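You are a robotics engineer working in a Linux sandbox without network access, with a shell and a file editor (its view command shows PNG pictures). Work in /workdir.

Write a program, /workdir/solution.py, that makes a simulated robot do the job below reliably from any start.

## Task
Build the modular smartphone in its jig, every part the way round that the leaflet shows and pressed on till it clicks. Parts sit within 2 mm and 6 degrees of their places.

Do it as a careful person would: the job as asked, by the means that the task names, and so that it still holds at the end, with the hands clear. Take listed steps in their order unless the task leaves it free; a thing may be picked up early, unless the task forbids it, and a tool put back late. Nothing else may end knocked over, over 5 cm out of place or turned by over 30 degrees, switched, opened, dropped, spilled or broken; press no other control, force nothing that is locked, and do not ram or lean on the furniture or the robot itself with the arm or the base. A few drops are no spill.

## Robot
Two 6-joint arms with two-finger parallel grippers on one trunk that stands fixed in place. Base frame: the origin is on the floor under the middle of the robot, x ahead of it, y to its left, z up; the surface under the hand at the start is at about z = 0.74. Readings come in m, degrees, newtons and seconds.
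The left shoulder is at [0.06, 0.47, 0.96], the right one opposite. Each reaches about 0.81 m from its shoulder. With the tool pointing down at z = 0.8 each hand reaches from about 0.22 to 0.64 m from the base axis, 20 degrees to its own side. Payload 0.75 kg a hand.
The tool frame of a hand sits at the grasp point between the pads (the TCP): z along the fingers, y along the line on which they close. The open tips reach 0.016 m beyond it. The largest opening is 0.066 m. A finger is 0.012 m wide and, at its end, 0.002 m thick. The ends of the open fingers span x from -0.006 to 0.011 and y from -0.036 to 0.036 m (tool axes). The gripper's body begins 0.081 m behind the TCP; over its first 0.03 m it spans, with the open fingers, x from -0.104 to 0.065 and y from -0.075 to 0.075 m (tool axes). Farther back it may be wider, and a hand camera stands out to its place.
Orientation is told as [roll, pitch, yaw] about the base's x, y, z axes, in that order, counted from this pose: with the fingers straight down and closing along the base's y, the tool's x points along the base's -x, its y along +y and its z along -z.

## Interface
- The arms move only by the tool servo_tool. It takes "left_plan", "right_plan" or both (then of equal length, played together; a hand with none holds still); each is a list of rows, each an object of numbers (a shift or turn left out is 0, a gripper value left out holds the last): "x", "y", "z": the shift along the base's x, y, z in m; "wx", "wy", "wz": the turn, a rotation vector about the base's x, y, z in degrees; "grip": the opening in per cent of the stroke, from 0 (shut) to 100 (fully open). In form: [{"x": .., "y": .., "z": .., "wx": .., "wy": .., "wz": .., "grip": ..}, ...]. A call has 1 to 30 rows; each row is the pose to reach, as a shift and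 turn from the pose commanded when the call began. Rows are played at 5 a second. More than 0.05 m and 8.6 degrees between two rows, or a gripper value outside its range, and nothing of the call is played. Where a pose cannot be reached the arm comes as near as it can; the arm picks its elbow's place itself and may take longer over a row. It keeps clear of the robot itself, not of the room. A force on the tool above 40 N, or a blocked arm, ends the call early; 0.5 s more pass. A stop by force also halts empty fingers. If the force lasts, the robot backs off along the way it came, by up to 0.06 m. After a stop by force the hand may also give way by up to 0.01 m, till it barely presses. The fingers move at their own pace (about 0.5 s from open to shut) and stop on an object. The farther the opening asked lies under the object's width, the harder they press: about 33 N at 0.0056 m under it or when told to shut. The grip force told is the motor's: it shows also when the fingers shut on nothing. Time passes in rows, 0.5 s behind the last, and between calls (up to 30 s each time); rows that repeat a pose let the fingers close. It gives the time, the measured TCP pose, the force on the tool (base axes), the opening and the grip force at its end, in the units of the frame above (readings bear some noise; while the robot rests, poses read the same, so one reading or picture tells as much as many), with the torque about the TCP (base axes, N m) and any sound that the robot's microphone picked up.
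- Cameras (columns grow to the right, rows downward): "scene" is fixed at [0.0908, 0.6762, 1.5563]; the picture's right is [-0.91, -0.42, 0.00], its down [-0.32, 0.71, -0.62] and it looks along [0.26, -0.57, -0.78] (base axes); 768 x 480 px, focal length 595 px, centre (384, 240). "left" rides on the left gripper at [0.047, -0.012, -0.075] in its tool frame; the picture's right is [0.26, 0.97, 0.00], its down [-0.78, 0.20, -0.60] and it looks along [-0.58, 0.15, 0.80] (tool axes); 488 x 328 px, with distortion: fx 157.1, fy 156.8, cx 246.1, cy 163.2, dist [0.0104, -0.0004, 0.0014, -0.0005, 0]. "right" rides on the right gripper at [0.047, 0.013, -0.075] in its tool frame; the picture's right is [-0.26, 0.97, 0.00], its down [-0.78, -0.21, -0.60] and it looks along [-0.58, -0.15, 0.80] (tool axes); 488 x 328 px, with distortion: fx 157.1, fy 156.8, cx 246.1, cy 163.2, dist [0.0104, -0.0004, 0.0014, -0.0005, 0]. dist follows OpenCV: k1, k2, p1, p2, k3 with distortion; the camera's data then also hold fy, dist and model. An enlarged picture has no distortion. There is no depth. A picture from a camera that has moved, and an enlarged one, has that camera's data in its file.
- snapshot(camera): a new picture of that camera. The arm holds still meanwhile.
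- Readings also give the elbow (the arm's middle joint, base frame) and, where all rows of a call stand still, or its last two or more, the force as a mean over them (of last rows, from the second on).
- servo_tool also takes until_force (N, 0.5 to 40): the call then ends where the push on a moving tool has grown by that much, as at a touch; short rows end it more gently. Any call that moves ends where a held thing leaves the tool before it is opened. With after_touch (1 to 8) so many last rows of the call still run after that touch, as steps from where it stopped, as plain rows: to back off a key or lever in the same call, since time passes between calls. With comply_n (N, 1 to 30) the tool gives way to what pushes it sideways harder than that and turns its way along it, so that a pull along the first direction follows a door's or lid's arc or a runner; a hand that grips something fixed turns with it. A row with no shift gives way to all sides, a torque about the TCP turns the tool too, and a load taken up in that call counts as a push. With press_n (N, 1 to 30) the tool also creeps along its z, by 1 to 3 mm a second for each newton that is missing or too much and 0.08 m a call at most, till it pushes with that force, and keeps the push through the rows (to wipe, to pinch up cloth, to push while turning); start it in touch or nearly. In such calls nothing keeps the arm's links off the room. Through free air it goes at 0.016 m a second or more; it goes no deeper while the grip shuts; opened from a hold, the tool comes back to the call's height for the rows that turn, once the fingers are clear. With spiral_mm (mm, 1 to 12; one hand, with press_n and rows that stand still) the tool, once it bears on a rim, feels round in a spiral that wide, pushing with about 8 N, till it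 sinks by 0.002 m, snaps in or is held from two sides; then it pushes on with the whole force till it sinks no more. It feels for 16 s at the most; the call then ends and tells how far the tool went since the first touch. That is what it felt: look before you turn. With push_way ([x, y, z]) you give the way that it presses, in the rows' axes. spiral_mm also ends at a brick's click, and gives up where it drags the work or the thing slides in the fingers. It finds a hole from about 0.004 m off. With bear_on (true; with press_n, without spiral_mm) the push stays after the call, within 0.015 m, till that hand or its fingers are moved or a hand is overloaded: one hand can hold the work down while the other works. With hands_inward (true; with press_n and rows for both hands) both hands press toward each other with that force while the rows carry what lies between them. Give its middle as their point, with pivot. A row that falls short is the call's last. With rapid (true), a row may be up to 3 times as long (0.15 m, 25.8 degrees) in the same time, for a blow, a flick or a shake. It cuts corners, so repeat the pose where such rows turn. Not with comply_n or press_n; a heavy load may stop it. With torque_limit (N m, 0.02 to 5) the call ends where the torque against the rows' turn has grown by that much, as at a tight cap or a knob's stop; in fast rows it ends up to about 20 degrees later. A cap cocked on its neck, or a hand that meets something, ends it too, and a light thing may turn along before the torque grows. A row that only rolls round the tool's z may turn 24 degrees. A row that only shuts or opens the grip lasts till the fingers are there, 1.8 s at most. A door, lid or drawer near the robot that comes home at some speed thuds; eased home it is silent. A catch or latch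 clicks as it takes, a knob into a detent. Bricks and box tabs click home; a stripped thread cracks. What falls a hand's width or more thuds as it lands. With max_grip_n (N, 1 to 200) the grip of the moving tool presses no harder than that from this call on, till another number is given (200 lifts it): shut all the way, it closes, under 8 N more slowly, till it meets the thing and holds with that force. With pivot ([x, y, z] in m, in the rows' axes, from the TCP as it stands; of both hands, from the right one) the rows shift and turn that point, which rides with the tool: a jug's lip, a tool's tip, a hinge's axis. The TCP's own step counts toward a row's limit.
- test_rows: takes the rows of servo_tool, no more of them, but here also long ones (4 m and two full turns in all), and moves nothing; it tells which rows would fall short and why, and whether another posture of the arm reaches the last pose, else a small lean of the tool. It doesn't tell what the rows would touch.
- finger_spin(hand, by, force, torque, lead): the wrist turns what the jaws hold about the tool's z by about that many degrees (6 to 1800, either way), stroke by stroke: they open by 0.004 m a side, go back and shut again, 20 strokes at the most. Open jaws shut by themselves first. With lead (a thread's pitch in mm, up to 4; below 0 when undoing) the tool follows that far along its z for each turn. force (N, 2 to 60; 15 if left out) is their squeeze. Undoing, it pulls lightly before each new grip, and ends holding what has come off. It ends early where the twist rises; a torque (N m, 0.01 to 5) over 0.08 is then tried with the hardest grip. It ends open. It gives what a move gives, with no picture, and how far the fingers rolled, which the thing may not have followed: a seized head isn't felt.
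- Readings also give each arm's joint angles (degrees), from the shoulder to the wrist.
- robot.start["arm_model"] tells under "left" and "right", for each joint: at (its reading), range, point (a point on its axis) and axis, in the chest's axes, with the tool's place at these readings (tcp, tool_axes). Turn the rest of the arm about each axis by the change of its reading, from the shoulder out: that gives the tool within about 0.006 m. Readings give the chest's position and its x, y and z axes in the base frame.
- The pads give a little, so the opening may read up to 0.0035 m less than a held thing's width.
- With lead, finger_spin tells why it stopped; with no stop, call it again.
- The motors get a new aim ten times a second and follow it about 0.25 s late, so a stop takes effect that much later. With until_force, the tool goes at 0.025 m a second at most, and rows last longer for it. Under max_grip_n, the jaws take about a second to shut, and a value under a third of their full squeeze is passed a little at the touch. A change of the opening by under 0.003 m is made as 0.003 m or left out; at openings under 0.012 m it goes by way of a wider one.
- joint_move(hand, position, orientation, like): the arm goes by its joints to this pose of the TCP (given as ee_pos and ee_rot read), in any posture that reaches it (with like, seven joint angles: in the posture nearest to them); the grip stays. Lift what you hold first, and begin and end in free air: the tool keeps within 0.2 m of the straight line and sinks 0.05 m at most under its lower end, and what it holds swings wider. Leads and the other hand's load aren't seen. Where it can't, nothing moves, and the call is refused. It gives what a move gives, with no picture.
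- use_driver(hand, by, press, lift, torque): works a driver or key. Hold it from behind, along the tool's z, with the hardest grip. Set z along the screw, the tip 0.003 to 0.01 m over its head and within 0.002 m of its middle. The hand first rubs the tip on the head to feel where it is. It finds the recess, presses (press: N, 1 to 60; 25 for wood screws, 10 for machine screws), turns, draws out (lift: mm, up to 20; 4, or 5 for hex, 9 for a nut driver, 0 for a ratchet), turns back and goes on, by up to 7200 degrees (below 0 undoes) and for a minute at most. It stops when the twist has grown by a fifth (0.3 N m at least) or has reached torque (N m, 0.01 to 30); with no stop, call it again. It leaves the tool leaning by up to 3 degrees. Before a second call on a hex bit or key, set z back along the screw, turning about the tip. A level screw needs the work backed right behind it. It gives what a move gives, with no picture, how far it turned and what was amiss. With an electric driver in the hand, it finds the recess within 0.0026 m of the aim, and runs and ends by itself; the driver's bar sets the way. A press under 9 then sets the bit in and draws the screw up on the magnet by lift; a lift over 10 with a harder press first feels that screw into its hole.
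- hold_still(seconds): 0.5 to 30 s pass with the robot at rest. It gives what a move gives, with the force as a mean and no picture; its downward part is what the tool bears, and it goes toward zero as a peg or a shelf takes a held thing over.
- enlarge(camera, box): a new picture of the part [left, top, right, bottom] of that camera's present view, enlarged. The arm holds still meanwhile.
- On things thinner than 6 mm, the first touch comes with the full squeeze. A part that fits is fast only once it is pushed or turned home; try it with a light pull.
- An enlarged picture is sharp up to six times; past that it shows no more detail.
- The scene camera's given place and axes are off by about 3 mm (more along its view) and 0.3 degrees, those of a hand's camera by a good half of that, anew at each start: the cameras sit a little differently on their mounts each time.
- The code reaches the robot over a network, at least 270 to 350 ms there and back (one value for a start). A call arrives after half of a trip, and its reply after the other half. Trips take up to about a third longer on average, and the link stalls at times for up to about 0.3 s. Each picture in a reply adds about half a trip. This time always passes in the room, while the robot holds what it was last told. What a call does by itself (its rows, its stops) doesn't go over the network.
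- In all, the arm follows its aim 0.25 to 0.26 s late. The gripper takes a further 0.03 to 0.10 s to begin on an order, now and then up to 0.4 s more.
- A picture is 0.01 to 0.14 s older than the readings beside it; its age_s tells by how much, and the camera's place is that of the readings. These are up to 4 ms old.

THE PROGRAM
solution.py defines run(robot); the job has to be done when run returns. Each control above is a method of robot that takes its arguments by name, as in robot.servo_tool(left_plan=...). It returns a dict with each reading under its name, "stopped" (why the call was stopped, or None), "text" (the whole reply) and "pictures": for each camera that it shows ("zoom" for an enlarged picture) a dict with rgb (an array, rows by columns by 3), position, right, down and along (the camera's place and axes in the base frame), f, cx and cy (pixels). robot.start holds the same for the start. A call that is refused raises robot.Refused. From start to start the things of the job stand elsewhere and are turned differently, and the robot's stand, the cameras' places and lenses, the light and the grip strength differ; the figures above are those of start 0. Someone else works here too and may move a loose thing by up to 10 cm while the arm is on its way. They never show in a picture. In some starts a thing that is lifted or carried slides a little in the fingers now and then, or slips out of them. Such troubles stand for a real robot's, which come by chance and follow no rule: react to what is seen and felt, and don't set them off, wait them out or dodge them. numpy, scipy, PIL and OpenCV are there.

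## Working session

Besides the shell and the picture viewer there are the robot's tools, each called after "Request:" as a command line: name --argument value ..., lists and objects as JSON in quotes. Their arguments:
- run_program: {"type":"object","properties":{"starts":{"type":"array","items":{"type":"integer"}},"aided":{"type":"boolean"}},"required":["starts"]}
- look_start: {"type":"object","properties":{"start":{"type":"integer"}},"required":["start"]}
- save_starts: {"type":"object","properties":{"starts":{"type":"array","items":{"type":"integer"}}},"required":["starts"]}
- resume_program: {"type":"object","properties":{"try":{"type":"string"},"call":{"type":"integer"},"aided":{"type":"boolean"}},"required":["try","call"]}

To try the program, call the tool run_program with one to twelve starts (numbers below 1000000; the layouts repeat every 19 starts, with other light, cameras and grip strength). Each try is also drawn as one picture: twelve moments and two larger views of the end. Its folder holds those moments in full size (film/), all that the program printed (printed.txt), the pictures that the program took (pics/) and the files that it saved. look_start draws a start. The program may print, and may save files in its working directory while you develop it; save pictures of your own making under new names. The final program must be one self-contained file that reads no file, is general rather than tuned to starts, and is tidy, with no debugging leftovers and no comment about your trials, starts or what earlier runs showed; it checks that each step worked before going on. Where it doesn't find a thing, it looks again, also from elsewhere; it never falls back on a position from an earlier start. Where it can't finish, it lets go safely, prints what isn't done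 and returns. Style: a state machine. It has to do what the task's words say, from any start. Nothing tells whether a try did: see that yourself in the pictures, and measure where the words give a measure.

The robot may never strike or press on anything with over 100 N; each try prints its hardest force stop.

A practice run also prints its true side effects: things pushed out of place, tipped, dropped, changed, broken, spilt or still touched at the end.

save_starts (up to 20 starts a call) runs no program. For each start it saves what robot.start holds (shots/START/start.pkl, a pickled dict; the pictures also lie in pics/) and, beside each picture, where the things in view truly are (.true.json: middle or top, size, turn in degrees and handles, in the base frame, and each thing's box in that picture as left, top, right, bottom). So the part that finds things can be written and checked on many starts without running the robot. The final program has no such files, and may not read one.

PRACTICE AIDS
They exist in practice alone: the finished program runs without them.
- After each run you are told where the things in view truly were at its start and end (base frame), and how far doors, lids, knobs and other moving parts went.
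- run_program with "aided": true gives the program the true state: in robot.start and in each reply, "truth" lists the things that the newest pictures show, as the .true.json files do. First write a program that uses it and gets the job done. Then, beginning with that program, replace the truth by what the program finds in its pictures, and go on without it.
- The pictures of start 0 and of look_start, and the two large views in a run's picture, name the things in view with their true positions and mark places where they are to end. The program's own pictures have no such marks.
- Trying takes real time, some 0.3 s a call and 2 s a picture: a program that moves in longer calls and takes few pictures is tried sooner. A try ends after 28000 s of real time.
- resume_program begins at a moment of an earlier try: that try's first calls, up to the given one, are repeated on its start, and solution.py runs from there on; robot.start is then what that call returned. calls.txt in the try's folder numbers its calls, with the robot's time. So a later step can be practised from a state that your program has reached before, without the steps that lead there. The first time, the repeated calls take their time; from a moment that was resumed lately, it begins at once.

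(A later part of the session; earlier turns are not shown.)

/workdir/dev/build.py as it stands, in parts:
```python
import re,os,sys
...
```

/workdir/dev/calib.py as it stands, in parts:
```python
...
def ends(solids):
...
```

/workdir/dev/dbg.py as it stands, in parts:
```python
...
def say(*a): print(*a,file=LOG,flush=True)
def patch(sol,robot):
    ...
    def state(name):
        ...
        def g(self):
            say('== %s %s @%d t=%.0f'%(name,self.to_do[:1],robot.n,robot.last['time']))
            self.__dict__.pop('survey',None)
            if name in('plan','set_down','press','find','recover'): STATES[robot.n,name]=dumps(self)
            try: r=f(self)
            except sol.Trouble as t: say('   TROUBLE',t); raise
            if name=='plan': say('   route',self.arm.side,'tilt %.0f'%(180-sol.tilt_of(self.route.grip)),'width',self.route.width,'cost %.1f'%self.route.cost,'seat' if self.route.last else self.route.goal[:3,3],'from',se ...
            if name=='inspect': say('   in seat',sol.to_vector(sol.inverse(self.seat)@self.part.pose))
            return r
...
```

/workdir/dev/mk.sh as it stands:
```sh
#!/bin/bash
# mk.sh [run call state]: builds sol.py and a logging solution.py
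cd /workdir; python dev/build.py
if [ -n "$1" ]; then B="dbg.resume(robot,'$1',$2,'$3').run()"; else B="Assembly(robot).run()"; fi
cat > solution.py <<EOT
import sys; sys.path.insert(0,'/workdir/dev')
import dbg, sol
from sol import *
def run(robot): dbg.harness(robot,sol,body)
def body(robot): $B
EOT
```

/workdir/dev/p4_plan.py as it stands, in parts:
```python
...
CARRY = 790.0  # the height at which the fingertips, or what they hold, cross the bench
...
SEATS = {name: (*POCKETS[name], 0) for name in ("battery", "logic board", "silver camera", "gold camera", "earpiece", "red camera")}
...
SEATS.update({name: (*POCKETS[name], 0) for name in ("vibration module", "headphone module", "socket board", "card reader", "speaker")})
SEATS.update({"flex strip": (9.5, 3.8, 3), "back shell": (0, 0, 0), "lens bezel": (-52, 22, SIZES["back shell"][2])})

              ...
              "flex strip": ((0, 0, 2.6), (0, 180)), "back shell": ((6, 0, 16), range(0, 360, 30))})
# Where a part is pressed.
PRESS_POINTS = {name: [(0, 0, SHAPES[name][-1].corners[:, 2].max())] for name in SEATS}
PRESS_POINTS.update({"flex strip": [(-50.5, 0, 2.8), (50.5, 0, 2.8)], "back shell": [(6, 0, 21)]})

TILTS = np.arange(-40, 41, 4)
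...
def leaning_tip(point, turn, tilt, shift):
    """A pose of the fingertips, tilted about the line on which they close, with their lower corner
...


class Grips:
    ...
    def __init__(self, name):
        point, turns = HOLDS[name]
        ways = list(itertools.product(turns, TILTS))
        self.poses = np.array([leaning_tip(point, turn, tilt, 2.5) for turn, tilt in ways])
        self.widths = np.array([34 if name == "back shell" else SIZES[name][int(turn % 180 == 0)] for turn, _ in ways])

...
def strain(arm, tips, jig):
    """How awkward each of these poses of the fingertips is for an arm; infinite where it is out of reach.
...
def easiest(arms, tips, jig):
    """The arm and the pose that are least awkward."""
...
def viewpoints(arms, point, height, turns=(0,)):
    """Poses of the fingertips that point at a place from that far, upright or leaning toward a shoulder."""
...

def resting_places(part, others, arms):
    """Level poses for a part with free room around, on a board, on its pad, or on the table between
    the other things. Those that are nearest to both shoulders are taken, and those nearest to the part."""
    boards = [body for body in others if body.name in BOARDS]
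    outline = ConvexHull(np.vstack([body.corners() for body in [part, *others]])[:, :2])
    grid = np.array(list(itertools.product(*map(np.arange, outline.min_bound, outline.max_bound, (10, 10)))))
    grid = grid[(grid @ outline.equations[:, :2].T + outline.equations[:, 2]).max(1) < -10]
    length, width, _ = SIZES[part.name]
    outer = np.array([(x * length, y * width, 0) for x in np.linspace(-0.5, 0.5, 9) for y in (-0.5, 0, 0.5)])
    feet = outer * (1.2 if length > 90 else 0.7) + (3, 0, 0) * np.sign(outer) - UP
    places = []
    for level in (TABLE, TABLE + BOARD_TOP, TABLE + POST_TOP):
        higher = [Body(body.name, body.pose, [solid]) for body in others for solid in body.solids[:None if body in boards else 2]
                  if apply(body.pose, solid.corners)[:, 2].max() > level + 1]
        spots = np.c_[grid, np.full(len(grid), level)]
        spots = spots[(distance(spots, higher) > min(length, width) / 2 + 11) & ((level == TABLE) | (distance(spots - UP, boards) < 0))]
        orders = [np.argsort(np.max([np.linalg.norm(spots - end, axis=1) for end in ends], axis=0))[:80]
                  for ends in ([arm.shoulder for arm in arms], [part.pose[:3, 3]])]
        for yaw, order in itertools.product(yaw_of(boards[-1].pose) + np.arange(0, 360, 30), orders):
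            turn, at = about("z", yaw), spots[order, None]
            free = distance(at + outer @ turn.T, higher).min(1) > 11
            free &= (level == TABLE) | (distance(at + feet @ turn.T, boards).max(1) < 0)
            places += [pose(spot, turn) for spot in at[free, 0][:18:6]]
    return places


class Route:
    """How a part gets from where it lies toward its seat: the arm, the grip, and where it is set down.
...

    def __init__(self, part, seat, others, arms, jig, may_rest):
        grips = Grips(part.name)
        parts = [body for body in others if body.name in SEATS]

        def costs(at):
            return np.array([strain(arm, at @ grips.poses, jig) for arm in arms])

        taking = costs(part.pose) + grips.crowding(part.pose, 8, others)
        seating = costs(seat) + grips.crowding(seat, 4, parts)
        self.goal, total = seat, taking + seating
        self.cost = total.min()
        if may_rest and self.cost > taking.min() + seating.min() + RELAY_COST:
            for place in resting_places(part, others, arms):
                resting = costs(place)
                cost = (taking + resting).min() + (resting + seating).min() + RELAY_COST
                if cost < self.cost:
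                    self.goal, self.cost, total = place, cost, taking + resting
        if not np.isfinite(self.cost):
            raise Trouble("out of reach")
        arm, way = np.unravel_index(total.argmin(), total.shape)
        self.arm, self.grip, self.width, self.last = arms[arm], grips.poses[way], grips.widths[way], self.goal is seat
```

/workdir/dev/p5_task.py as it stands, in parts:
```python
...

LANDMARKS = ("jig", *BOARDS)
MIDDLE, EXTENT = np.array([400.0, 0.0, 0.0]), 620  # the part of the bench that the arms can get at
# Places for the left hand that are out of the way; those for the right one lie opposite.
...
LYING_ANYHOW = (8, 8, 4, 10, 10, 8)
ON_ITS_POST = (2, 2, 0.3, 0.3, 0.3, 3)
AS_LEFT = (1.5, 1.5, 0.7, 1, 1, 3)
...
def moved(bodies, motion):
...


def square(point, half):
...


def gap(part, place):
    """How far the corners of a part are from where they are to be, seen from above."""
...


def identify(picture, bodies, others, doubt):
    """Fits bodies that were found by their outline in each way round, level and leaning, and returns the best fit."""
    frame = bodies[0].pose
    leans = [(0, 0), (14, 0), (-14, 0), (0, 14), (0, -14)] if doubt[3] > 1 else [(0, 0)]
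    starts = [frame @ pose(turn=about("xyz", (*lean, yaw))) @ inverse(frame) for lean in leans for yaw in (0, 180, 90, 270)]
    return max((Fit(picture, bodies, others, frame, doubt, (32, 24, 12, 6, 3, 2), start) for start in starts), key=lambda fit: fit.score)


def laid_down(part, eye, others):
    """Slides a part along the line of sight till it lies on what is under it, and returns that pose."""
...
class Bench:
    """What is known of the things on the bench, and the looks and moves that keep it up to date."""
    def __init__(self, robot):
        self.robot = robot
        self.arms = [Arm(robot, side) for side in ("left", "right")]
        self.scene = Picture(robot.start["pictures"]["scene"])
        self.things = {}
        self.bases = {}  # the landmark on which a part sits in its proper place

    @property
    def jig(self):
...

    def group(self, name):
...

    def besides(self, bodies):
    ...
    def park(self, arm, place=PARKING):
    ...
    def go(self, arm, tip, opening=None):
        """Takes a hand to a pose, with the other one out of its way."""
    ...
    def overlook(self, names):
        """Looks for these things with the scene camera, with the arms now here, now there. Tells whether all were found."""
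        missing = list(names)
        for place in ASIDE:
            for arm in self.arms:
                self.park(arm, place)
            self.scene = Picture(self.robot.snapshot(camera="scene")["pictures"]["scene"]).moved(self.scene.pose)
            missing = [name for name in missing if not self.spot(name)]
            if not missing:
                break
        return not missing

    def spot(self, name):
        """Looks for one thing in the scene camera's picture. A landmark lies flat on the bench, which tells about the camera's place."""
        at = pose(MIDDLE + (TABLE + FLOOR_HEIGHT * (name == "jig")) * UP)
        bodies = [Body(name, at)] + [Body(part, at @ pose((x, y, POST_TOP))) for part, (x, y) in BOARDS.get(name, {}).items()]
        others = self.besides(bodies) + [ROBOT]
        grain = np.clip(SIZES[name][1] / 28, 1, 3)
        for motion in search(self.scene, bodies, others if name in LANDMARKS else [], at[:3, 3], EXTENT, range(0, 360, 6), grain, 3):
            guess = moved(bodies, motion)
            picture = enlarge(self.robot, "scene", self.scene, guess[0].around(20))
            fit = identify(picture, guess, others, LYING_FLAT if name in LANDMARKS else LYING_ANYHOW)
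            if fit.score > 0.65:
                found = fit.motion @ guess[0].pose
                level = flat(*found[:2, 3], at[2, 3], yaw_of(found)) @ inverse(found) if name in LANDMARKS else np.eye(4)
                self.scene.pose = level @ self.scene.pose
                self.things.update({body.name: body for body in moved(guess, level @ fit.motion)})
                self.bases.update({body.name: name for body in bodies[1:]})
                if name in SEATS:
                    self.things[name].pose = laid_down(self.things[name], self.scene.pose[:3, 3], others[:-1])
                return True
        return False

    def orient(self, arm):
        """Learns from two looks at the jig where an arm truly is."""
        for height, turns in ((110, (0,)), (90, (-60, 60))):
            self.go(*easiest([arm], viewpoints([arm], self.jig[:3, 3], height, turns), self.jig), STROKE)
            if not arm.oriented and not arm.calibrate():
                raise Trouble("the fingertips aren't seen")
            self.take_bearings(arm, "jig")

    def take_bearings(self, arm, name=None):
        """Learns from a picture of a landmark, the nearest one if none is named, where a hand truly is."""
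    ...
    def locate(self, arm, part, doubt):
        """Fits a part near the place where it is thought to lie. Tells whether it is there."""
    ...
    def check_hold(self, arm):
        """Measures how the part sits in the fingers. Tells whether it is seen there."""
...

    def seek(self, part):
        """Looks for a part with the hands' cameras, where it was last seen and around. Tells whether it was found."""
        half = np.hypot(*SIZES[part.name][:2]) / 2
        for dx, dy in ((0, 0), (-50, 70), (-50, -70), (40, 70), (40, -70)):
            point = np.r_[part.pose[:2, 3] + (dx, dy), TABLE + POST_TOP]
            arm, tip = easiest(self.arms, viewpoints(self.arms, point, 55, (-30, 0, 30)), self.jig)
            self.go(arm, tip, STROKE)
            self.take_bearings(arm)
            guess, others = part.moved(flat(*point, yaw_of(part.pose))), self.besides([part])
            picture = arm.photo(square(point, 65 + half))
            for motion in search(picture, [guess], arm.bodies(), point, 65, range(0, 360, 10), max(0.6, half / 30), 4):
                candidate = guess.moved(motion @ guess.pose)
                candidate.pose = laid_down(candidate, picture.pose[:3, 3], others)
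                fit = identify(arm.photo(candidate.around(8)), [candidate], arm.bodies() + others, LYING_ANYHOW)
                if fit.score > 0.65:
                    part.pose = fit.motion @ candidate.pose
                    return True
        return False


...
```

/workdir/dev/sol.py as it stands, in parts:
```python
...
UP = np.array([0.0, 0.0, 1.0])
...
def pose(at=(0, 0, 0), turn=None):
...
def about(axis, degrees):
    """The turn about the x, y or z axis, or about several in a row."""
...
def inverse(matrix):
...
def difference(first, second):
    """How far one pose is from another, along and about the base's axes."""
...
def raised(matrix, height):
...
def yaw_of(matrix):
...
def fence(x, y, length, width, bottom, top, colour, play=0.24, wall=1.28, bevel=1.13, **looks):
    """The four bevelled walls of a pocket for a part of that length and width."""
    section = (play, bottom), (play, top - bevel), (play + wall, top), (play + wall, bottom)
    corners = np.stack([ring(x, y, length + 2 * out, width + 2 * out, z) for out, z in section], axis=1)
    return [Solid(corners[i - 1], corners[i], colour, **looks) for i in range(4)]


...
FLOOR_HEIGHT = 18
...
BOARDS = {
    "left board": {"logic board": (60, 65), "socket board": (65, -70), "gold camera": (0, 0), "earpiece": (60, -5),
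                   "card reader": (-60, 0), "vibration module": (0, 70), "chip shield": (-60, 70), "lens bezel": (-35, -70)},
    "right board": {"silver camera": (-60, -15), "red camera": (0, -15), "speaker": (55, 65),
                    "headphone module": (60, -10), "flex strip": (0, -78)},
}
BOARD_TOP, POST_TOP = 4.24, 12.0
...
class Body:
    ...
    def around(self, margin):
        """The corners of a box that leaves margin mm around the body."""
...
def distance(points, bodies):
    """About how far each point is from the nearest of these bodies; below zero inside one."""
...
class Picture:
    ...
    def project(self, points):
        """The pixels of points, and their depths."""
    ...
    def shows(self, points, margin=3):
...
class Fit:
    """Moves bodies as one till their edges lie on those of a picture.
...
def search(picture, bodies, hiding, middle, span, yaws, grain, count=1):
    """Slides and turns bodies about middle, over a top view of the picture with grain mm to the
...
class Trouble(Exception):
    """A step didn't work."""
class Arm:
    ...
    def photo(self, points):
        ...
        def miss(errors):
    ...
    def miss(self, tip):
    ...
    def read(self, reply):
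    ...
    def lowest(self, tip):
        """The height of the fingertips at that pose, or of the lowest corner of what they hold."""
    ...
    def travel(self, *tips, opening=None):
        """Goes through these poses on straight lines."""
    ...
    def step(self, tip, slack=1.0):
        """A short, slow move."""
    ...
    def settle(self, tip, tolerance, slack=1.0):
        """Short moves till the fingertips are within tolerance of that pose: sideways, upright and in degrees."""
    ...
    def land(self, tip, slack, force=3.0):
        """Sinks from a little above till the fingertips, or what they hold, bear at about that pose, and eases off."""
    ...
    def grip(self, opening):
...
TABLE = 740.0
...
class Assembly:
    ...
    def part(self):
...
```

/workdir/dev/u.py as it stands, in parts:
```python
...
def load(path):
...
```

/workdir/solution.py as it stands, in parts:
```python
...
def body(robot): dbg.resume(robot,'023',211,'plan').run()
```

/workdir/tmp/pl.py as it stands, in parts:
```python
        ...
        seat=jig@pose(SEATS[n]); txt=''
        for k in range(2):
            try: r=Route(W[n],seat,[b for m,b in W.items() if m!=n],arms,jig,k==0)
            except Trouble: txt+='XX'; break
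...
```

```bash
cd /workdir && python - <<'E'
import json,glob
t=json.load(open(glob.glob('shots/8/pics/*scene*.true.json')[0]))
for x in (t if isinstance(t,list) else t['things']): print({k:v for k,v in x.items() if k in('name','centre','size','yaw')})
E
python - <<'E'
import pickle
st,log=pickle.load(open('/workdir/runs/024_start3/log.pkl','rb'))
print(log[0][3]['text'][:1500]); print(log[1][3]['text'][:800]); print(log[1][3].keys())
E
```

```text
{'name': 'slim black battery', 'centre': [0.577, -0.361, 0.743], 'size': [0.056, 0.06, 0.006], 'yaw': 75.0}
{'name': 'green logic board', 'centre': [0.583, 0.229, 0.754], 'size': [0.024, 0.04, 0.005], 'yaw': -86.0}
{'name': 'blue socket board', 'centre': [0.449, 0.214, 0.755], 'size': [0.015, 0.028, 0.006], 'yaw': -86.0}
{'name': 'large silver camera', 'centre': [0.465, -0.112, 0.755], 'size': [0.015, 0.015, 0.007], 'yaw': -93.0}
{'name': 'gold camera', 'centre': [0.514, 0.284, 0.755], 'size': [0.012, 0.012, 0.006], 'yaw': -86.0}
{'name': 'grey earpiece', 'centre': [0.513, 0.224, 0.754], 'size': [0.008, 0.016, 0.005], 'yaw': -86.0}
{'name': 'black speaker box', 'centre': [0.539, -0.231, 0.755], 'size': [0.018, 0.028, 0.006], 'yaw': -93.0}
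{'name': 'white card reader', 'centre': [0.509, 0.344, 0.754], 'size': [0.018, 0.02, 0.004], 'yaw': -86.0}
{'name': 'purple headphone module', 'centre': [0.464, -0.232, 0.755], 'size': [0.014, 0.008, 0.006], 'yaw': -93.0}
{'name': 'copper vibration module', 'centre': [0.584, 0.289, 0.754], 'size': [0.011, 0.011, 0.004], 'yaw': -86.0}
{'name': 'chip shield', 'centre': [0.579, 0.349, 0.754], 'size': [0.018, 0.022, 0.004], 'yaw': -86.0}
{'name': 'amber flex strip', 'centre': [0.399, -0.169, 0.755], 'size': [0.107, 0.007, 0.006], 'yaw': -93.0}
{'name': 'orange back shell', 'centre': [0.376, 0.034, 0.751], 'size': [0.152, 0.072, 0.022], 'yaw': -111.0}
{'name': 'black lens bezel', 'centre': [0.441, 0.313, 0.754], 'size': [0.04, 0.02, 0.004], 'yaw': -86.0}
{'name': 'module board', 'centre': [0.477, -0.173, 0.746], 'size': [0.2, 0.23, 0.012], 'yaw': -93.0}
{'name': 'smartphone frame', 'centre': [0.523, 0.04, 0.757], 'size': [0.152, 0.072, 0.006], 'yaw': -90.0}
time: 432.9
left_ee_pos: [0.3808, 0.3516, 0.8019]
left_ee_rot: [-3.7, -0.8, -73.0]
left_wrist_force: [0.1, -0.9, -1.6]
left_wrist_torque: [0.06, 0.0, 0.05]
left_grip_width: 0.025
left_grasp_force: 0.1
left_joint angles: [18.7, 18.5, 0.0, 120.0, 3.9, 44.2, -57.3]
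left_elbow: [0.2041, 0.4211, 1.226]
right_ee_pos: [0.3047, -0.4314, 0.9973]
right_ee_rot: [3.3, -1.3, -5.9]
right_wrist_force: [0.3, 0.5, -0.3]
right_wrist_torque: [-0.04, -0.02, -0.01]
right_grip_width: 0.0599
right_grasp_force: 0.1
right_joint angles: [6.6, -21.1, 0.0, 123.5, 3.0, 75.6, 11.7]
right_elbow: [0.0079, -0.4759, 1.261]
left joints allow a turn about the tool's z of: [110.0, -230.0]
chest position: [0.0001, -0.0, 0.9601]
chest axes: [[1.0, 0.0, 0.0], [0.0, 1.0, 0.0], [0.0, 0.0, 1.0]]
1.68 times; it has an f, cx and cy of its own
dict_keys(['stopped', 'text', '1.68 times; it has an f, cx and cy of its own', 'truth'])
```

```bash
cd /workdir && cp -r dev /workdir/tmp/dev_ctx4 && python - <<'E'
import re
def sub(f,a,b,n=1):
    s=open(f).read(); assert s.count(a)>=1,(f,a); assert n!=1 or s.count(a)==1,(f,a,s.count(a)); open(f,'w').write(s.replace(a,b))
f='dev/p4_plan.py'
sub(f,'''SEATS.update({"flex strip": (9.5, 3.8, 3), "back shell": (0, 0, 0), "lens bezel": (-52, 22, SIZES["back shell"][2])})''',
'''SEATS.update({"flex strip": (9.5, 3.8, 4), "back shell": (0, 0, 0.4), "lens bezel": (-52, 22, 11.5)})''')
sub(f,'''# Where a part is pressed.
PRESS_POINTS = {name: [(0, 0, SHAPES[name][-1].corners[:, 2].max())] for name in SEATS}
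PRESS_POINTS.update({"flex strip": [(-50.5, 0, 2.8), (50.5, 0, 2.8)], "back shell": [(6, 0, 21)]})
''','''KNOB_WIDTH = 33.4
# Where a part is pressed.
PRESS_POINTS = {name: (0, 0, SHAPES[name][-1].corners[:, 2].max()) for name in SEATS}
PRESS_POINTS.update({"flex strip": (0, 0, 5.2), "back shell": (6, 0, 22)})
''')
sub(f,'34 if name ==','KNOB_WIDTH if name ==')
sub(f,'''def resting_places(part, others, arms):
    """Level poses for a part with free room around, on a board, on its pad, or on the table between
    the other things. Those that are nearest to both shoulders are taken, and those nearest to the part."""
    boards = [body for body in others if body.name in BOARDS]
    outline = ConvexHull(np.vstack([body.corners() for body in [part, *others]])[:, :2])
    grid = np.array(list(itertools.product(*map(np.arange, outline.min_bound, outline.max_bound, (10, 10)))))
    grid = grid[(grid @ outline.equations[:, :2].T + outline.equations[:, 2]).max(1) < -10]
    length, width, _ = SIZES[part.name]
''','''def resting_places(part, others, arms, front):
    """Level poses for a part with free room around: on a board, on its pad, or on the table between the other
    things and its front edge. Those that are nearest to both shoulders are taken, and those nearest to the part."""
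    boards = [body for body in others if body.name in BOARDS]
    length, width, _ = SIZES[part.name]
    corners = np.vstack([body.corners() for body in [part, *others]])[:, :2]
    nearest = front + max(length, width, 50) / 2
    outline = ConvexHull(np.vstack([corners, corners * (0, 1) + (nearest - 10, 0)]))
    grid = np.array(list(itertools.product(*map(np.arange, (nearest, outline.min_bound[1]), outline.max_bound, (6, 10)))))
    grid = grid[(grid @ outline.equations[:, :2].T + outline.equations[:, 2]).max(1) < -9]
''')
sub(f,'[:80]\n','[:120]\n')
sub(f,'at[free, 0][:18:6]','at[free, 0][:30:10]')
sub(f,'def __init__(self, part, seat, others, arms, jig, may_rest):','def __init__(self, part, seat, others, arms, jig, front):')
sub(f,'if may_rest and self.cost','if front is not None and self.cost')
sub(f,'resting_places(part, others, arms):\n                resting','resting_places(part, others, arms, front):\n                resting')
sub('tmp/pl.py','arms,jig,k==0)','arms,jig,jig[0,3]-236 if k==0 else None)')
E
python tmp/pl.py 8 14 17 12 18 7 2 15 3 16 10 11
```

```text
   battery  logic bo silver c gold cam earpiece red came chip shi vibratio headphon socket b card rea speaker  flex str back she lens bez
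 8 R0x(317,-85,0)L16x L8y  R0x(312,32,0)L8x L12x L4y  R0x(312,22,0)L0y L4y  L0y(312,22,0)R16y R28x L0y(312,32,0)R20y L40y!10 R24y R0y(343,-107,0)L20y L16y L12x 8s
14 R0x(285,-54,0)L0x L0y  R0y(280,-24,0)L0x L0x  L0y  R4x(274,-24,0)L0y L0y  L4y  R0y(274,-24,0)L12y L8y  L8y  R0x(274,15,0)L0y R0y(287,-24,0)L0y L0x  L0x  7s
17 R8x(217,-60,0)L8x L0y  R0x(350,-50,0)L4x L0x  L0y  R0y(278,-90,4)L8y L0y  L0y  R16y L0y  L0y  R12y R0y(339,0,0)L0y L0x  L0x  4s
12 R24y(421,-27,12)L8x!11 L0y  L0x  L0x  L0y  L12y L0y  L0x  R0x(284,-27,4)L0y L0y  L0y  R0x(350,2,4)L0y L12y L0y  L0x  3s
18 R16y(395,50,12)L0x!8 L0y  L0x  L0x  L0y  L0y  L0x  L0x  L4y  L0y  L0y  L12y L0y  L0y  L0y  1s
 7 R0x(279,-16,0)L8x L0y  R0y(298,-6,0)L0x L4x  L0y  R0y(298,-6,0)L0y L0x  L16y R16y L20y L20y R12y R0y(287,-36,0)L8y L8y  L0x  4s
 2 L0x  L0y  L0x  L0x  L0x  L0y  L0y  L0x  L0x  L0y  L0y  L8y  L8y  L0x  L0x  0s
15 R8x(413,-51,12)L12x L0y  L4x  L0x  L0y  L16y L0x  L0x  R16y L0y  L0y  R16y L12y L0y  L0y  1s
 3 R0x(397,-21,12)L4x L0y  L0x  L0x  L0y  L8y  L0x  L0x  R0y(386,-5,12)L0x L0y  L0y  R0x(296,-45,4)L0y L0y  L0y  L0x  3s
16 R16x(291,-16,0)L0x L0y  L0x  L0x  L0y  L12y L0y  L0y  R0y(340,-5,4)L0x L0y  L0y  R12x(400,4,4)L0y L4y  L0x  L0x  3s
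10 R12y(397,50,12)L0x L0y  L0x  L0x  L0x  L0y  L0x  L0x  L4y  L0y  L0y  L12y L0y  L0x  L0x  1s
11 R0y(291,53,0)L0x L0y  L4y  L0x  L0y  L20y L0x  L0x  R0x(328,-35,4)L0y L0y  L0y  R0y(328,4,4)L0y L12y L0x  L0x  4s
```

```bash
cd /workdir && python - <<'E'
def sub(f,a,b,n=1):
    s=open(f).read(); assert s.count(a)>=1,(f,a); assert n!=1 or s.count(a)==1,(f,a,s.count(a)); open(f,'w').write(s.replace(a,b))
f='dev/p5_task.py'
sub(f,'''def identify(picture, bodies, others, doubt):
    """Fits bodies that were found by their outline in each way round, level and leaning, and returns the best fit."""
    frame = bodies[0].pose
    leans = [(0, 0), (14, 0), (-14, 0), (0, 14), (0, -14)] if doubt[3] > 1 else [(0, 0)]
    starts = [frame @ pose(turn=about("xyz", (*lean, yaw))) @ inverse(frame) for lean in leans for yaw in (0, 180, 90, 270)]
    return max((Fit(picture, bodies, others, frame, doubt, (32, 24, 12, 6, 3, 2), start) for start in starts), key=lambda fit: fit.score)
''','''def identify(picture, bodies, others, doubt, last=None):
    """Fits bodies that were found by their outline in each way round, level and leaning, and returns the best fit.
    Among ways round that look alike it takes the one that is nearest to the pose in which they were last seen."""
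    frame = bodies[0].pose
    leans = [(0, 0), (14, 0), (-14, 0), (0, 14), (0, -14)] if doubt[3] > 1 else [(0, 0)]
    starts = [frame @ pose(turn=about("xyz", (*lean, yaw))) @ inverse(frame) for lean in leans for yaw in (0, 180, 90, 270)]
    fits = [Fit(picture, bodies, others, frame, doubt, (32, 24, 12, 6, 3, 2), start) for start in starts]
    return max(fits, key=lambda fit: fit.score - (0 if last is None else abs(yaw_of(fit.motion @ frame @ inverse(last))) / 2000))
''')
sub(f,'''        self.bases = {}  # the landmark on which a part sits in its proper place
''','''        self.bases = {}  # the landmark on which a part sits in its proper place
        self.front = None  # where the bench ends toward the robot
''')
sub(f,'''        at = pose(MIDDLE + (TABLE + FLOOR_HEIGHT * (name == "jig")) * UP)
        bodies = [Body(name, at)] + [Body(part, at @ pose((x, y, POST_TOP))) for part, (x, y) in BOARDS.get(name, {}).items()]
''','''        at = pose(MIDDLE + (TABLE + FLOOR_HEIGHT * (name == "jig")) * UP)
        if name in self.things:
            bodies = moved(self.group(name), at @ inverse(self.things[name].pose))
        else:
            bodies = [Body(name, at)] + [Body(part, at @ pose((x, y, POST_TOP))) for part, (x, y) in BOARDS.get(name, {}).items()]
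''')
sub(f,'''    def orient(self, arm):''','''    def find_front(self):
        """Follows the bare bench in the scene camera's picture from the things toward the robot."""
        things = list(self.things.values())
        corners = np.vstack([body.corners() for body in things])
        low, high = corners.min(0), corners.max(0)
        xs, ys = np.meshgrid(np.arange(high[0], low[0] - 90, -3), np.arange(low[1], high[1], 3), indexing="ij")
        ground = np.dstack([xs, ys, TABLE + 0 * xs])
        colours, shown = np.log(np.abs(self.scene.colours(self.scene.project(ground)[0])) + 20), self.scene.shows(ground)
        between = colours[shown & (xs > low[0]) & (distance(ground, things) > 10)]
        colour = np.median(between[between[:, 2] > np.median(between[:, 2]) - 0.2], axis=0)
        bare = np.sum(shown & (np.abs(colours - colour).max(-1) < 0.3), axis=1) > 15
        self.front = xs[np.cumprod(bare | (xs[:, 0] > low[0])).sum() - 1, 0]

    def orient(self, arm):''')
E
cat > tmp/fr.py <<'E'
import sys; sys.path.insert(0,'dev')
from v import *
LL=pickle.load(open('tmp/layouts.pkl','rb'))
for s in LL:
    class R: start=pickle.load(open(f'shots/{s}/start.pkl','rb'))
    b=Bench(R); b.things={n:Body(n,p) for n,p in LL[s].items()}; b.find_front()
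    print(s,'%.0f'%b.front,'%.0f'%(b.jig[0,3]-b.front),'%.0f'%(b.jig[0,3]-min(x.corners()[:,0].min() for x in b.things.values())))
E
python tmp/fr.py
```

```text
0 234 239 213
1 235 238 217
2 173 200 202
3 190 233 206
4 232 241 207
5 193 230 211
6 214 209 207
7 232 241 215
8 287 236 206
9 199 224 184
10 189 234 201
11 236 237 214
12 206 217 193
13 192 231 207
14 234 239 192
15 179 194 196
16 233 240 213
17 188 235 211
18 174 199 201
```

```bash
cd /workdir && python - <<'E'
def sub(f,a,b,n=1):
    s=open(f).read(); assert s.count(a)>=1,(f,a); assert n!=1 or s.count(a)==1,(f,a,s.count(a)); open(f,'w').write(s.replace(a,b))
f='dev/p5_task.py'
s=open(f).read()
s=s[:s.index('    def seek(self, part):')]+'''    def seek(self, name, places, last):
        """Looks for a part around these places with the hands' cameras. Tells whether it was found."""
        half, others = np.hypot(*SIZES[name][:2]) / 2, list(self.things.values())
        for place in places:
            point = np.r_[place, TABLE + POST_TOP]
            tips = viewpoints(self.arms, point, 55, (-30, 0, 30))
            if not any(np.isfinite(strain(arm, tips, self.jig)).any() for arm in self.arms):
                continue
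            arm, tip = easiest(self.arms, tips, self.jig)
            self.go(arm, tip, STROKE)
            self.take_bearings(arm)
            guess = Body(name, pose(point))
            picture = arm.photo(square(point, 65 + half))
            for motion in search(picture, [guess], arm.bodies(), point, 65, range(0, 360, 10), max(0.6, half / 30), 4):
                part = guess.moved(motion @ guess.pose)
                part.pose = laid_down(part, picture.pose[:3, 3], others)
                fit = identify(arm.photo(part.around(8)), [part], arm.bodies() + others, LYING_ANYHOW, last)
                if fit.score > 0.65:
                    self.things[name] = part.moved(fit.motion @ part.pose)
                    return True
        return False

    def find(self, name):
        """Looks for a part where it was last seen, then with the scene camera, then all over the bench."""
        self.bases.pop(name, None)
        last = self.things.pop(name).pose if name in self.things else None
        near = [] if last is None else last[:2, 3] + AROUND
        everywhere = itertools.product(np.arange(self.front + 70, self.jig[0, 3] + 170, 110), self.jig[1, 3] + np.arange(-440, 390, 110))
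        return self.seek(name, near, last) or self.overlook([name]) or self.seek(name, everywhere, last)


# ----------------------------------------------------------- state machine

RESTING_HEIGHT = 1.2  # a part lies that far above its seat till it is pressed
PAD_GIVE = 1.2  # the opening reads that much less than the width of what is held
PUSHES = (12, 20, 28, 34, 38)
TROUBLES_ALLOWED, PLANS_ALLOWED = 8, 16  # for each part


class Assembly:
    """The state machine. Each state is a method that returns the next one."""

    def __init__(self, robot):
        self.bench = Bench(robot)
        self.to_do = list(SEATS)
        self.arm = self.route = None
        self.troubles = self.plans = self.clicks = 0

    @property
    def part(self):
        return self.bench.things[self.to_do[0]]

    @property
    def seat(self):
        return self.bench.jig @ pose(SEATS[self.to_do[0]])

    @property
    def clicked(self):
        return sum(arm.clicks for arm in self.bench.arms) > self.clicks

    @property
    def gripping(self):
        return abs(self.arm.opening + PAD_GIVE - self.route.width) < 2

    def run(self):
        state = self.survey
        while state:
            try:
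                state = state()
            except (Trouble, self.bench.robot.Refused) as trouble:
                print(f"{self.to_do[0] if self.to_do else 'parking'}: {trouble}")
                self.troubles += 1
                if self.troubles > TROUBLES_ALLOWED + 3:
                    break
                state = self.recover if self.troubles <= TROUBLES_ALLOWED and self.to_do else self.give_up
        print("Not done: " + ", ".join(self.to_do) if self.to_do else "The phone is built.")

    def survey(self):
        """Finds what lies on the bench with the scene camera, and where the arms truly are."""
        bench = self.bench
        bench.overlook([name for name in (*LANDMARKS, *LOOSE) if name in BOARDS or name not in bench.things])
        if not all(name in bench.things for name in LANDMARKS):
            raise Trouble("the jig or a board isn't seen")
        bench.front = bench.front or bench.find_front()
        for arm in bench.arms:
            bench.orient(arm)
        return self.plan

    def plan(self):
        bench = self.bench
        self.plans += 1
        if self.plans > PLANS_ALLOWED:
            return self.give_up
        if self.to_do[0] not in bench.things:
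            return self.find
        self.route = Route(self.part, self.seat, bench.besides([self.part]), bench.arms, bench.jig, bench.front)
        self.arm = self.route.arm
        return self.pick

    def pick(self):
        bench, arm, part, route = self.bench, self.arm, self.part, self.route
        planned = part.pose
        doubt = ON_ITS_POST if part.name in bench.bases else LYING_ANYHOW
        bench.go(arm, raised(part.pose @ route.grip, 30), route.width + 9)
        bench.take_bearings(arm)
        if not bench.locate(arm, part, doubt):
            return self.find
        if np.abs(difference(part.pose, planned)).max() > 8:
            return self.plan
        arm.settle(raised(part.pose @ route.grip, 10), (1.5, 1.5, 1.2))
        if not bench.locate(arm, part, doubt):
            return self.find
        arm.settle(part.pose @ route.grip, (1, 0.6, 1))
        bench.bases.pop(part.name, None)
        arm.grip(route.width - 6)
        if not self.gripping:
            raise Trouble("the fingers didn't close on the part")
        arm.held = part.moved(inverse(arm.tip) @ part.pose)
        arm.step(raised(arm.tip, 12))
        bench.check_hold(arm)
        return self.set_down

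    def set_down(self):
        bench, arm, goal = self.bench, self.arm, self.route.goal

        def above(height):
            return raised(goal @ inverse(arm.held.pose), height)

        def measure():
            bench.take_bearings(arm)
            if not bench.check_hold(arm) and self.route.last:
                raise Trouble("the part isn't seen in the fingers")

        def in_place():
            return gap(arm.bodies()[-1], goal) < (0.8 if self.route.last else 3)

        bench.go(arm, above(24))
        measure()
        arm.settle(above(8), (1.5, 1.5, 0.8))
        measure()
        for _ in range(10):
            arm.land(above(RESTING_HEIGHT * self.route.last), 0.7)
            if self.clicked:
                return self.release
            if in_place():
                measure()
                if in_place():
                    return self.release
            arm.step(above(5))
        raise Trouble("the part doesn't come down in its place")

    def release(self):
        arm = self.arm
        self.part.pose = arm.bodies()[-1].pose
        arm.held = None
        arm.grip(self.route.width + 4)
        arm.step(raised(arm.tip, 12))
        return self.inspect

    def inspect(self):
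        bench, arm, part = self.bench, self.arm, self.part
        arm.travel(raised(arm.tip, 8), opening=max(arm.opening, 35))
        bench.take_bearings(arm)
        if not bench.locate(arm, part, AS_LEFT):
            return self.find
        if gap(part, self.seat) > (2 if self.clicked else 1.5):
            return self.plan
        return self.advance if self.clicked else self.press

    def press(self):
        bench, point = self.bench, np.add(PRESS_POINTS[self.part.name], RESTING_HEIGHT * UP)
        tips = [leaning_tip(point, turn, tilt, 5) for turn in range(0, 360, 30) for tilt in TILTS]
        arm, tip = easiest(bench.arms, self.seat @ np.array(tips), bench.jig)
        self.arm = arm
        bench.go(arm, raised(tip, 16), 0)
        bench.take_bearings(arm)
        arm.settle(raised(tip, 6), (1.5, 1.5, 1.5))
        for _ in range(8):
            arm.land(tip, 1.5)
            if not self.clicked and np.abs(arm.miss(tip)[:2]).max() < 1.2:
                arm.press(PUSHES)
                break
            arm.step(raised(tip, 4))
        arm.step(raised(arm.tip, 12))
        if not self.clicked:
            raise Trouble("no click")
        return self.inspect

    def advance(self):
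        self.part.pose = self.seat
        self.bench.bases[self.part.name] = "jig"
        print(f"{self.to_do.pop(0)}: clicked into its seat")
        self.troubles, self.plans, self.clicks = 0, 0, sum(arm.clicks for arm in self.bench.arms)
        return self.plan if self.to_do else self.finish

    def find(self):
        if not self.bench.find(self.to_do[0]):
            raise Trouble("the part isn't found")
        return self.plan

    def recover(self):
        """Backs off upward, and goes on according to what the hand still holds."""
        arm = self.arm
        if not arm:
            return self.survey
        if arm.held and not self.gripping:
            self.part.pose, arm.held = arm.bodies()[-1].pose, None
        if not arm.held:
            arm.grip(arm.opening + 6)
        arm.step(raised(arm.tip, max(CARRY - arm.lowest(arm.tip), 0)))
        if arm.held:
            return self.put_aside
        return self.survey if self.troubles % 3 == 0 else self.find

    def put_aside(self):
        """Chooses a free place where what the hand holds can be set down, to be taken anew."""
        bench, arm = self.bench, self.arm
        part = arm.bodies()[-1]
        places = np.array(resting_places(part, bench.besides([part]), bench.arms, bench.front))
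        _, tip = easiest([arm], places @ inverse(arm.held.pose), bench.jig)
        self.route.goal, self.route.last = tip @ arm.held.pose, False
        return self.set_down

    def give_up(self):
        """Lowers what the hand still holds onto what is under it, and lets go."""
        arm = self.arm
        if arm and arm.held:
            part = arm.bodies()[-1]
            down = laid_down(part, part.pose[:3, 3] + UP, self.bench.besides([part])) @ inverse(arm.held.pose)
            arm.held = None
            try:
                arm.step(down)
            finally:
                arm.grip(arm.opening + 6)
        return self.finish

    def finish(self):
        for arm in self.bench.arms:
            self.bench.park(arm)


def run(robot):
    Assembly(robot).run()
'''
open(f,'w').write(s)
sub(f,'''        self.front = xs[np.cumprod''','''        return xs[np.cumprod''')
sub(f,'''"""Follows the bare bench in the scene camera's picture from the things toward the robot."""''','''"""Follows the bare bench in the scene camera's picture from the things toward the robot, and returns where it ends."""''')
sub(f,'''LANDMARKS = ("jig", *BOARDS)
''','''LANDMARKS, LOOSE = ("jig", *BOARDS), ("back shell", "battery")
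AROUND = np.array([(0, 0), (-50, 70), (-50, -70), (40, 70), (40, -70)])  # where to look for what was moved
''')
sub(f,'''        """Looks for these things with the scene camera, with the arms now here, now there. Tells whether all were found."""''','''        """Looks for these things with the scene camera, with the arms now here, now there. Tells whether all were found."""''')
f='dev/p4_plan.py'
sub(f,'if front is not None and self.cost','if self.cost')
s=open('tmp/pl.py').read().replace('jig[0,3]-236 if k==0 else None','jig[0,3]-236').replace('range(2)','range(4)'); open('tmp/pl.py','w').write(s)
sub('tmp/fr.py','b.find_front()','b.front=b.find_front()')
E
python tmp/pl.py 8 14 12 18 7 1
```

```text
   battery  logic bo silver c gold cam earpiece red came chip shi vibratio headphon socket b card rea speaker  flex str back she lens bez
 8 R0x(317,-85,0)L16x L8y  R0x(312,32,0)L8x L12x L4y  R0x(312,22,0)L0y L4y  L0y(312,22,0)R16y R28x L0y(312,32,0)R20y L40y!10 R24y R0y(343,-107,0)L20y L16y L12x 8s
14 R0x(285,-54,0)L0x L0y  R0y(280,-24,0)L0x L0x  L0y  R4x(274,-24,0)L0y L0y  L4y  R0y(274,-24,0)L12y L8y  L8y  R0x(274,15,0)L0y R0y(287,-24,0)L0y L0x  L0x  7s
12 R24y(421,-27,12)L8x!11 L0y  L0x  L0x  L0y  L12y L0y  L0x  R0x(284,-27,4)L0y L0y  L0y  R0x(350,2,4)L0y L12y L0y  L0x  3s
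18 R16y(395,50,12)L0x!8 L0y  L0x  L0x  L0y  L0y  L0x  L0x  L4y  L0y  L0y  L12y L0y  L0y  L0y  1s
 7 R0x(279,-16,0)L8x L0y  R0y(298,-6,0)L0x L4x  L0y  R0y(298,-6,0)L0y L0x  L16y R16y L20y L20y R12y R0y(287,-36,0)L8y L8y  L0x  4s
 1 R0x(267,-141,0)L16x L0y  L0x  L0x  L0y  L0y  L0x  L0y  L8y  L0y  L0y  L16y L0y  L0x  L0x  1s
```

```bash
cd /workdir && python - <<'E'
def sub(f,a,b,n=1):
    s=open(f).read(); assert s.count(a)>=1,(f,a); assert n!=1 or s.count(a)==1,(f,a,s.count(a)); open(f,'w').write(s.replace(a,b))
f='dev/p5_task.py'
sub(f,'''        if not bench.locate(arm, part, AS_LEFT):
            return self.find
        if gap(part, self.seat) > (2 if self.clicked else 1.5):
            return self.plan
        return self.advance if self.clicked else self.press
''','''        if not bench.locate(arm, part, AS_LEFT) and not self.clicked:
            return self.find
        return self.press if gap(part, self.seat) < 1.5 and not self.clicked else self.plan
''')
sub(f,'''        bench = self.bench
        self.plans += 1
        if self.plans > PLANS_ALLOWED:
            return self.give_up
        if self.to_do[0] not in bench.things:
            return self.find
''','''        """Decides what the present part needs next."""
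        bench = self.bench
        self.plans += 1
        if self.to_do[0] in bench.things and self.clicked and gap(self.part, self.seat) < 2.5:
            return self.advance
        if self.plans > PLANS_ALLOWED:
            return self.give_up
        if self.to_do[0] not in bench.things:
            return self.find
        for arm in bench.arms:
            arm.clicks = 0
''')
sub(f,'''return sum(arm.clicks for arm in self.bench.arms) > self.clicks''','''return any(arm.clicks for arm in self.bench.arms)''')
sub(f,'''self.troubles = self.plans = self.clicks = 0''','''self.troubles = self.plans = 0''')
sub(f,'''        self.troubles, self.plans, self.clicks = 0, 0, sum(arm.clicks for arm in self.bench.arms)
''','''        self.troubles = self.plans = 0
        for arm in self.bench.arms:
            arm.clicks = 0
''')
sub(f,'''        if arm.held and not self.gripping:''','''        if arm.held and (self.clicked or not self.gripping):''')
sub(f,'''        return self.survey if self.troubles % 3 == 0 else self.find''','''        if self.clicked:
            return self.plan
        return self.survey if self.troubles % 3 == 0 else self.find''')
sub('dev/dbg.py',"if name=='plan': say(","if name=='plan' and r==self.pick: say(")
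sub('dev/dbg.py',"if name=='inspect': say(","if name=='inspect' and self.to_do[0] in self.bench.things: say(")
E
dev/mk.sh && python -c "import sys; sys.path.insert(0,'dev'); import sol" && cat solution.py
```

```text
import sys; sys.path.insert(0,'/workdir/dev')
import dbg, sol
from sol import *
def run(robot): dbg.harness(robot,sol,body)
def body(robot): Assembly(robot).run()
```

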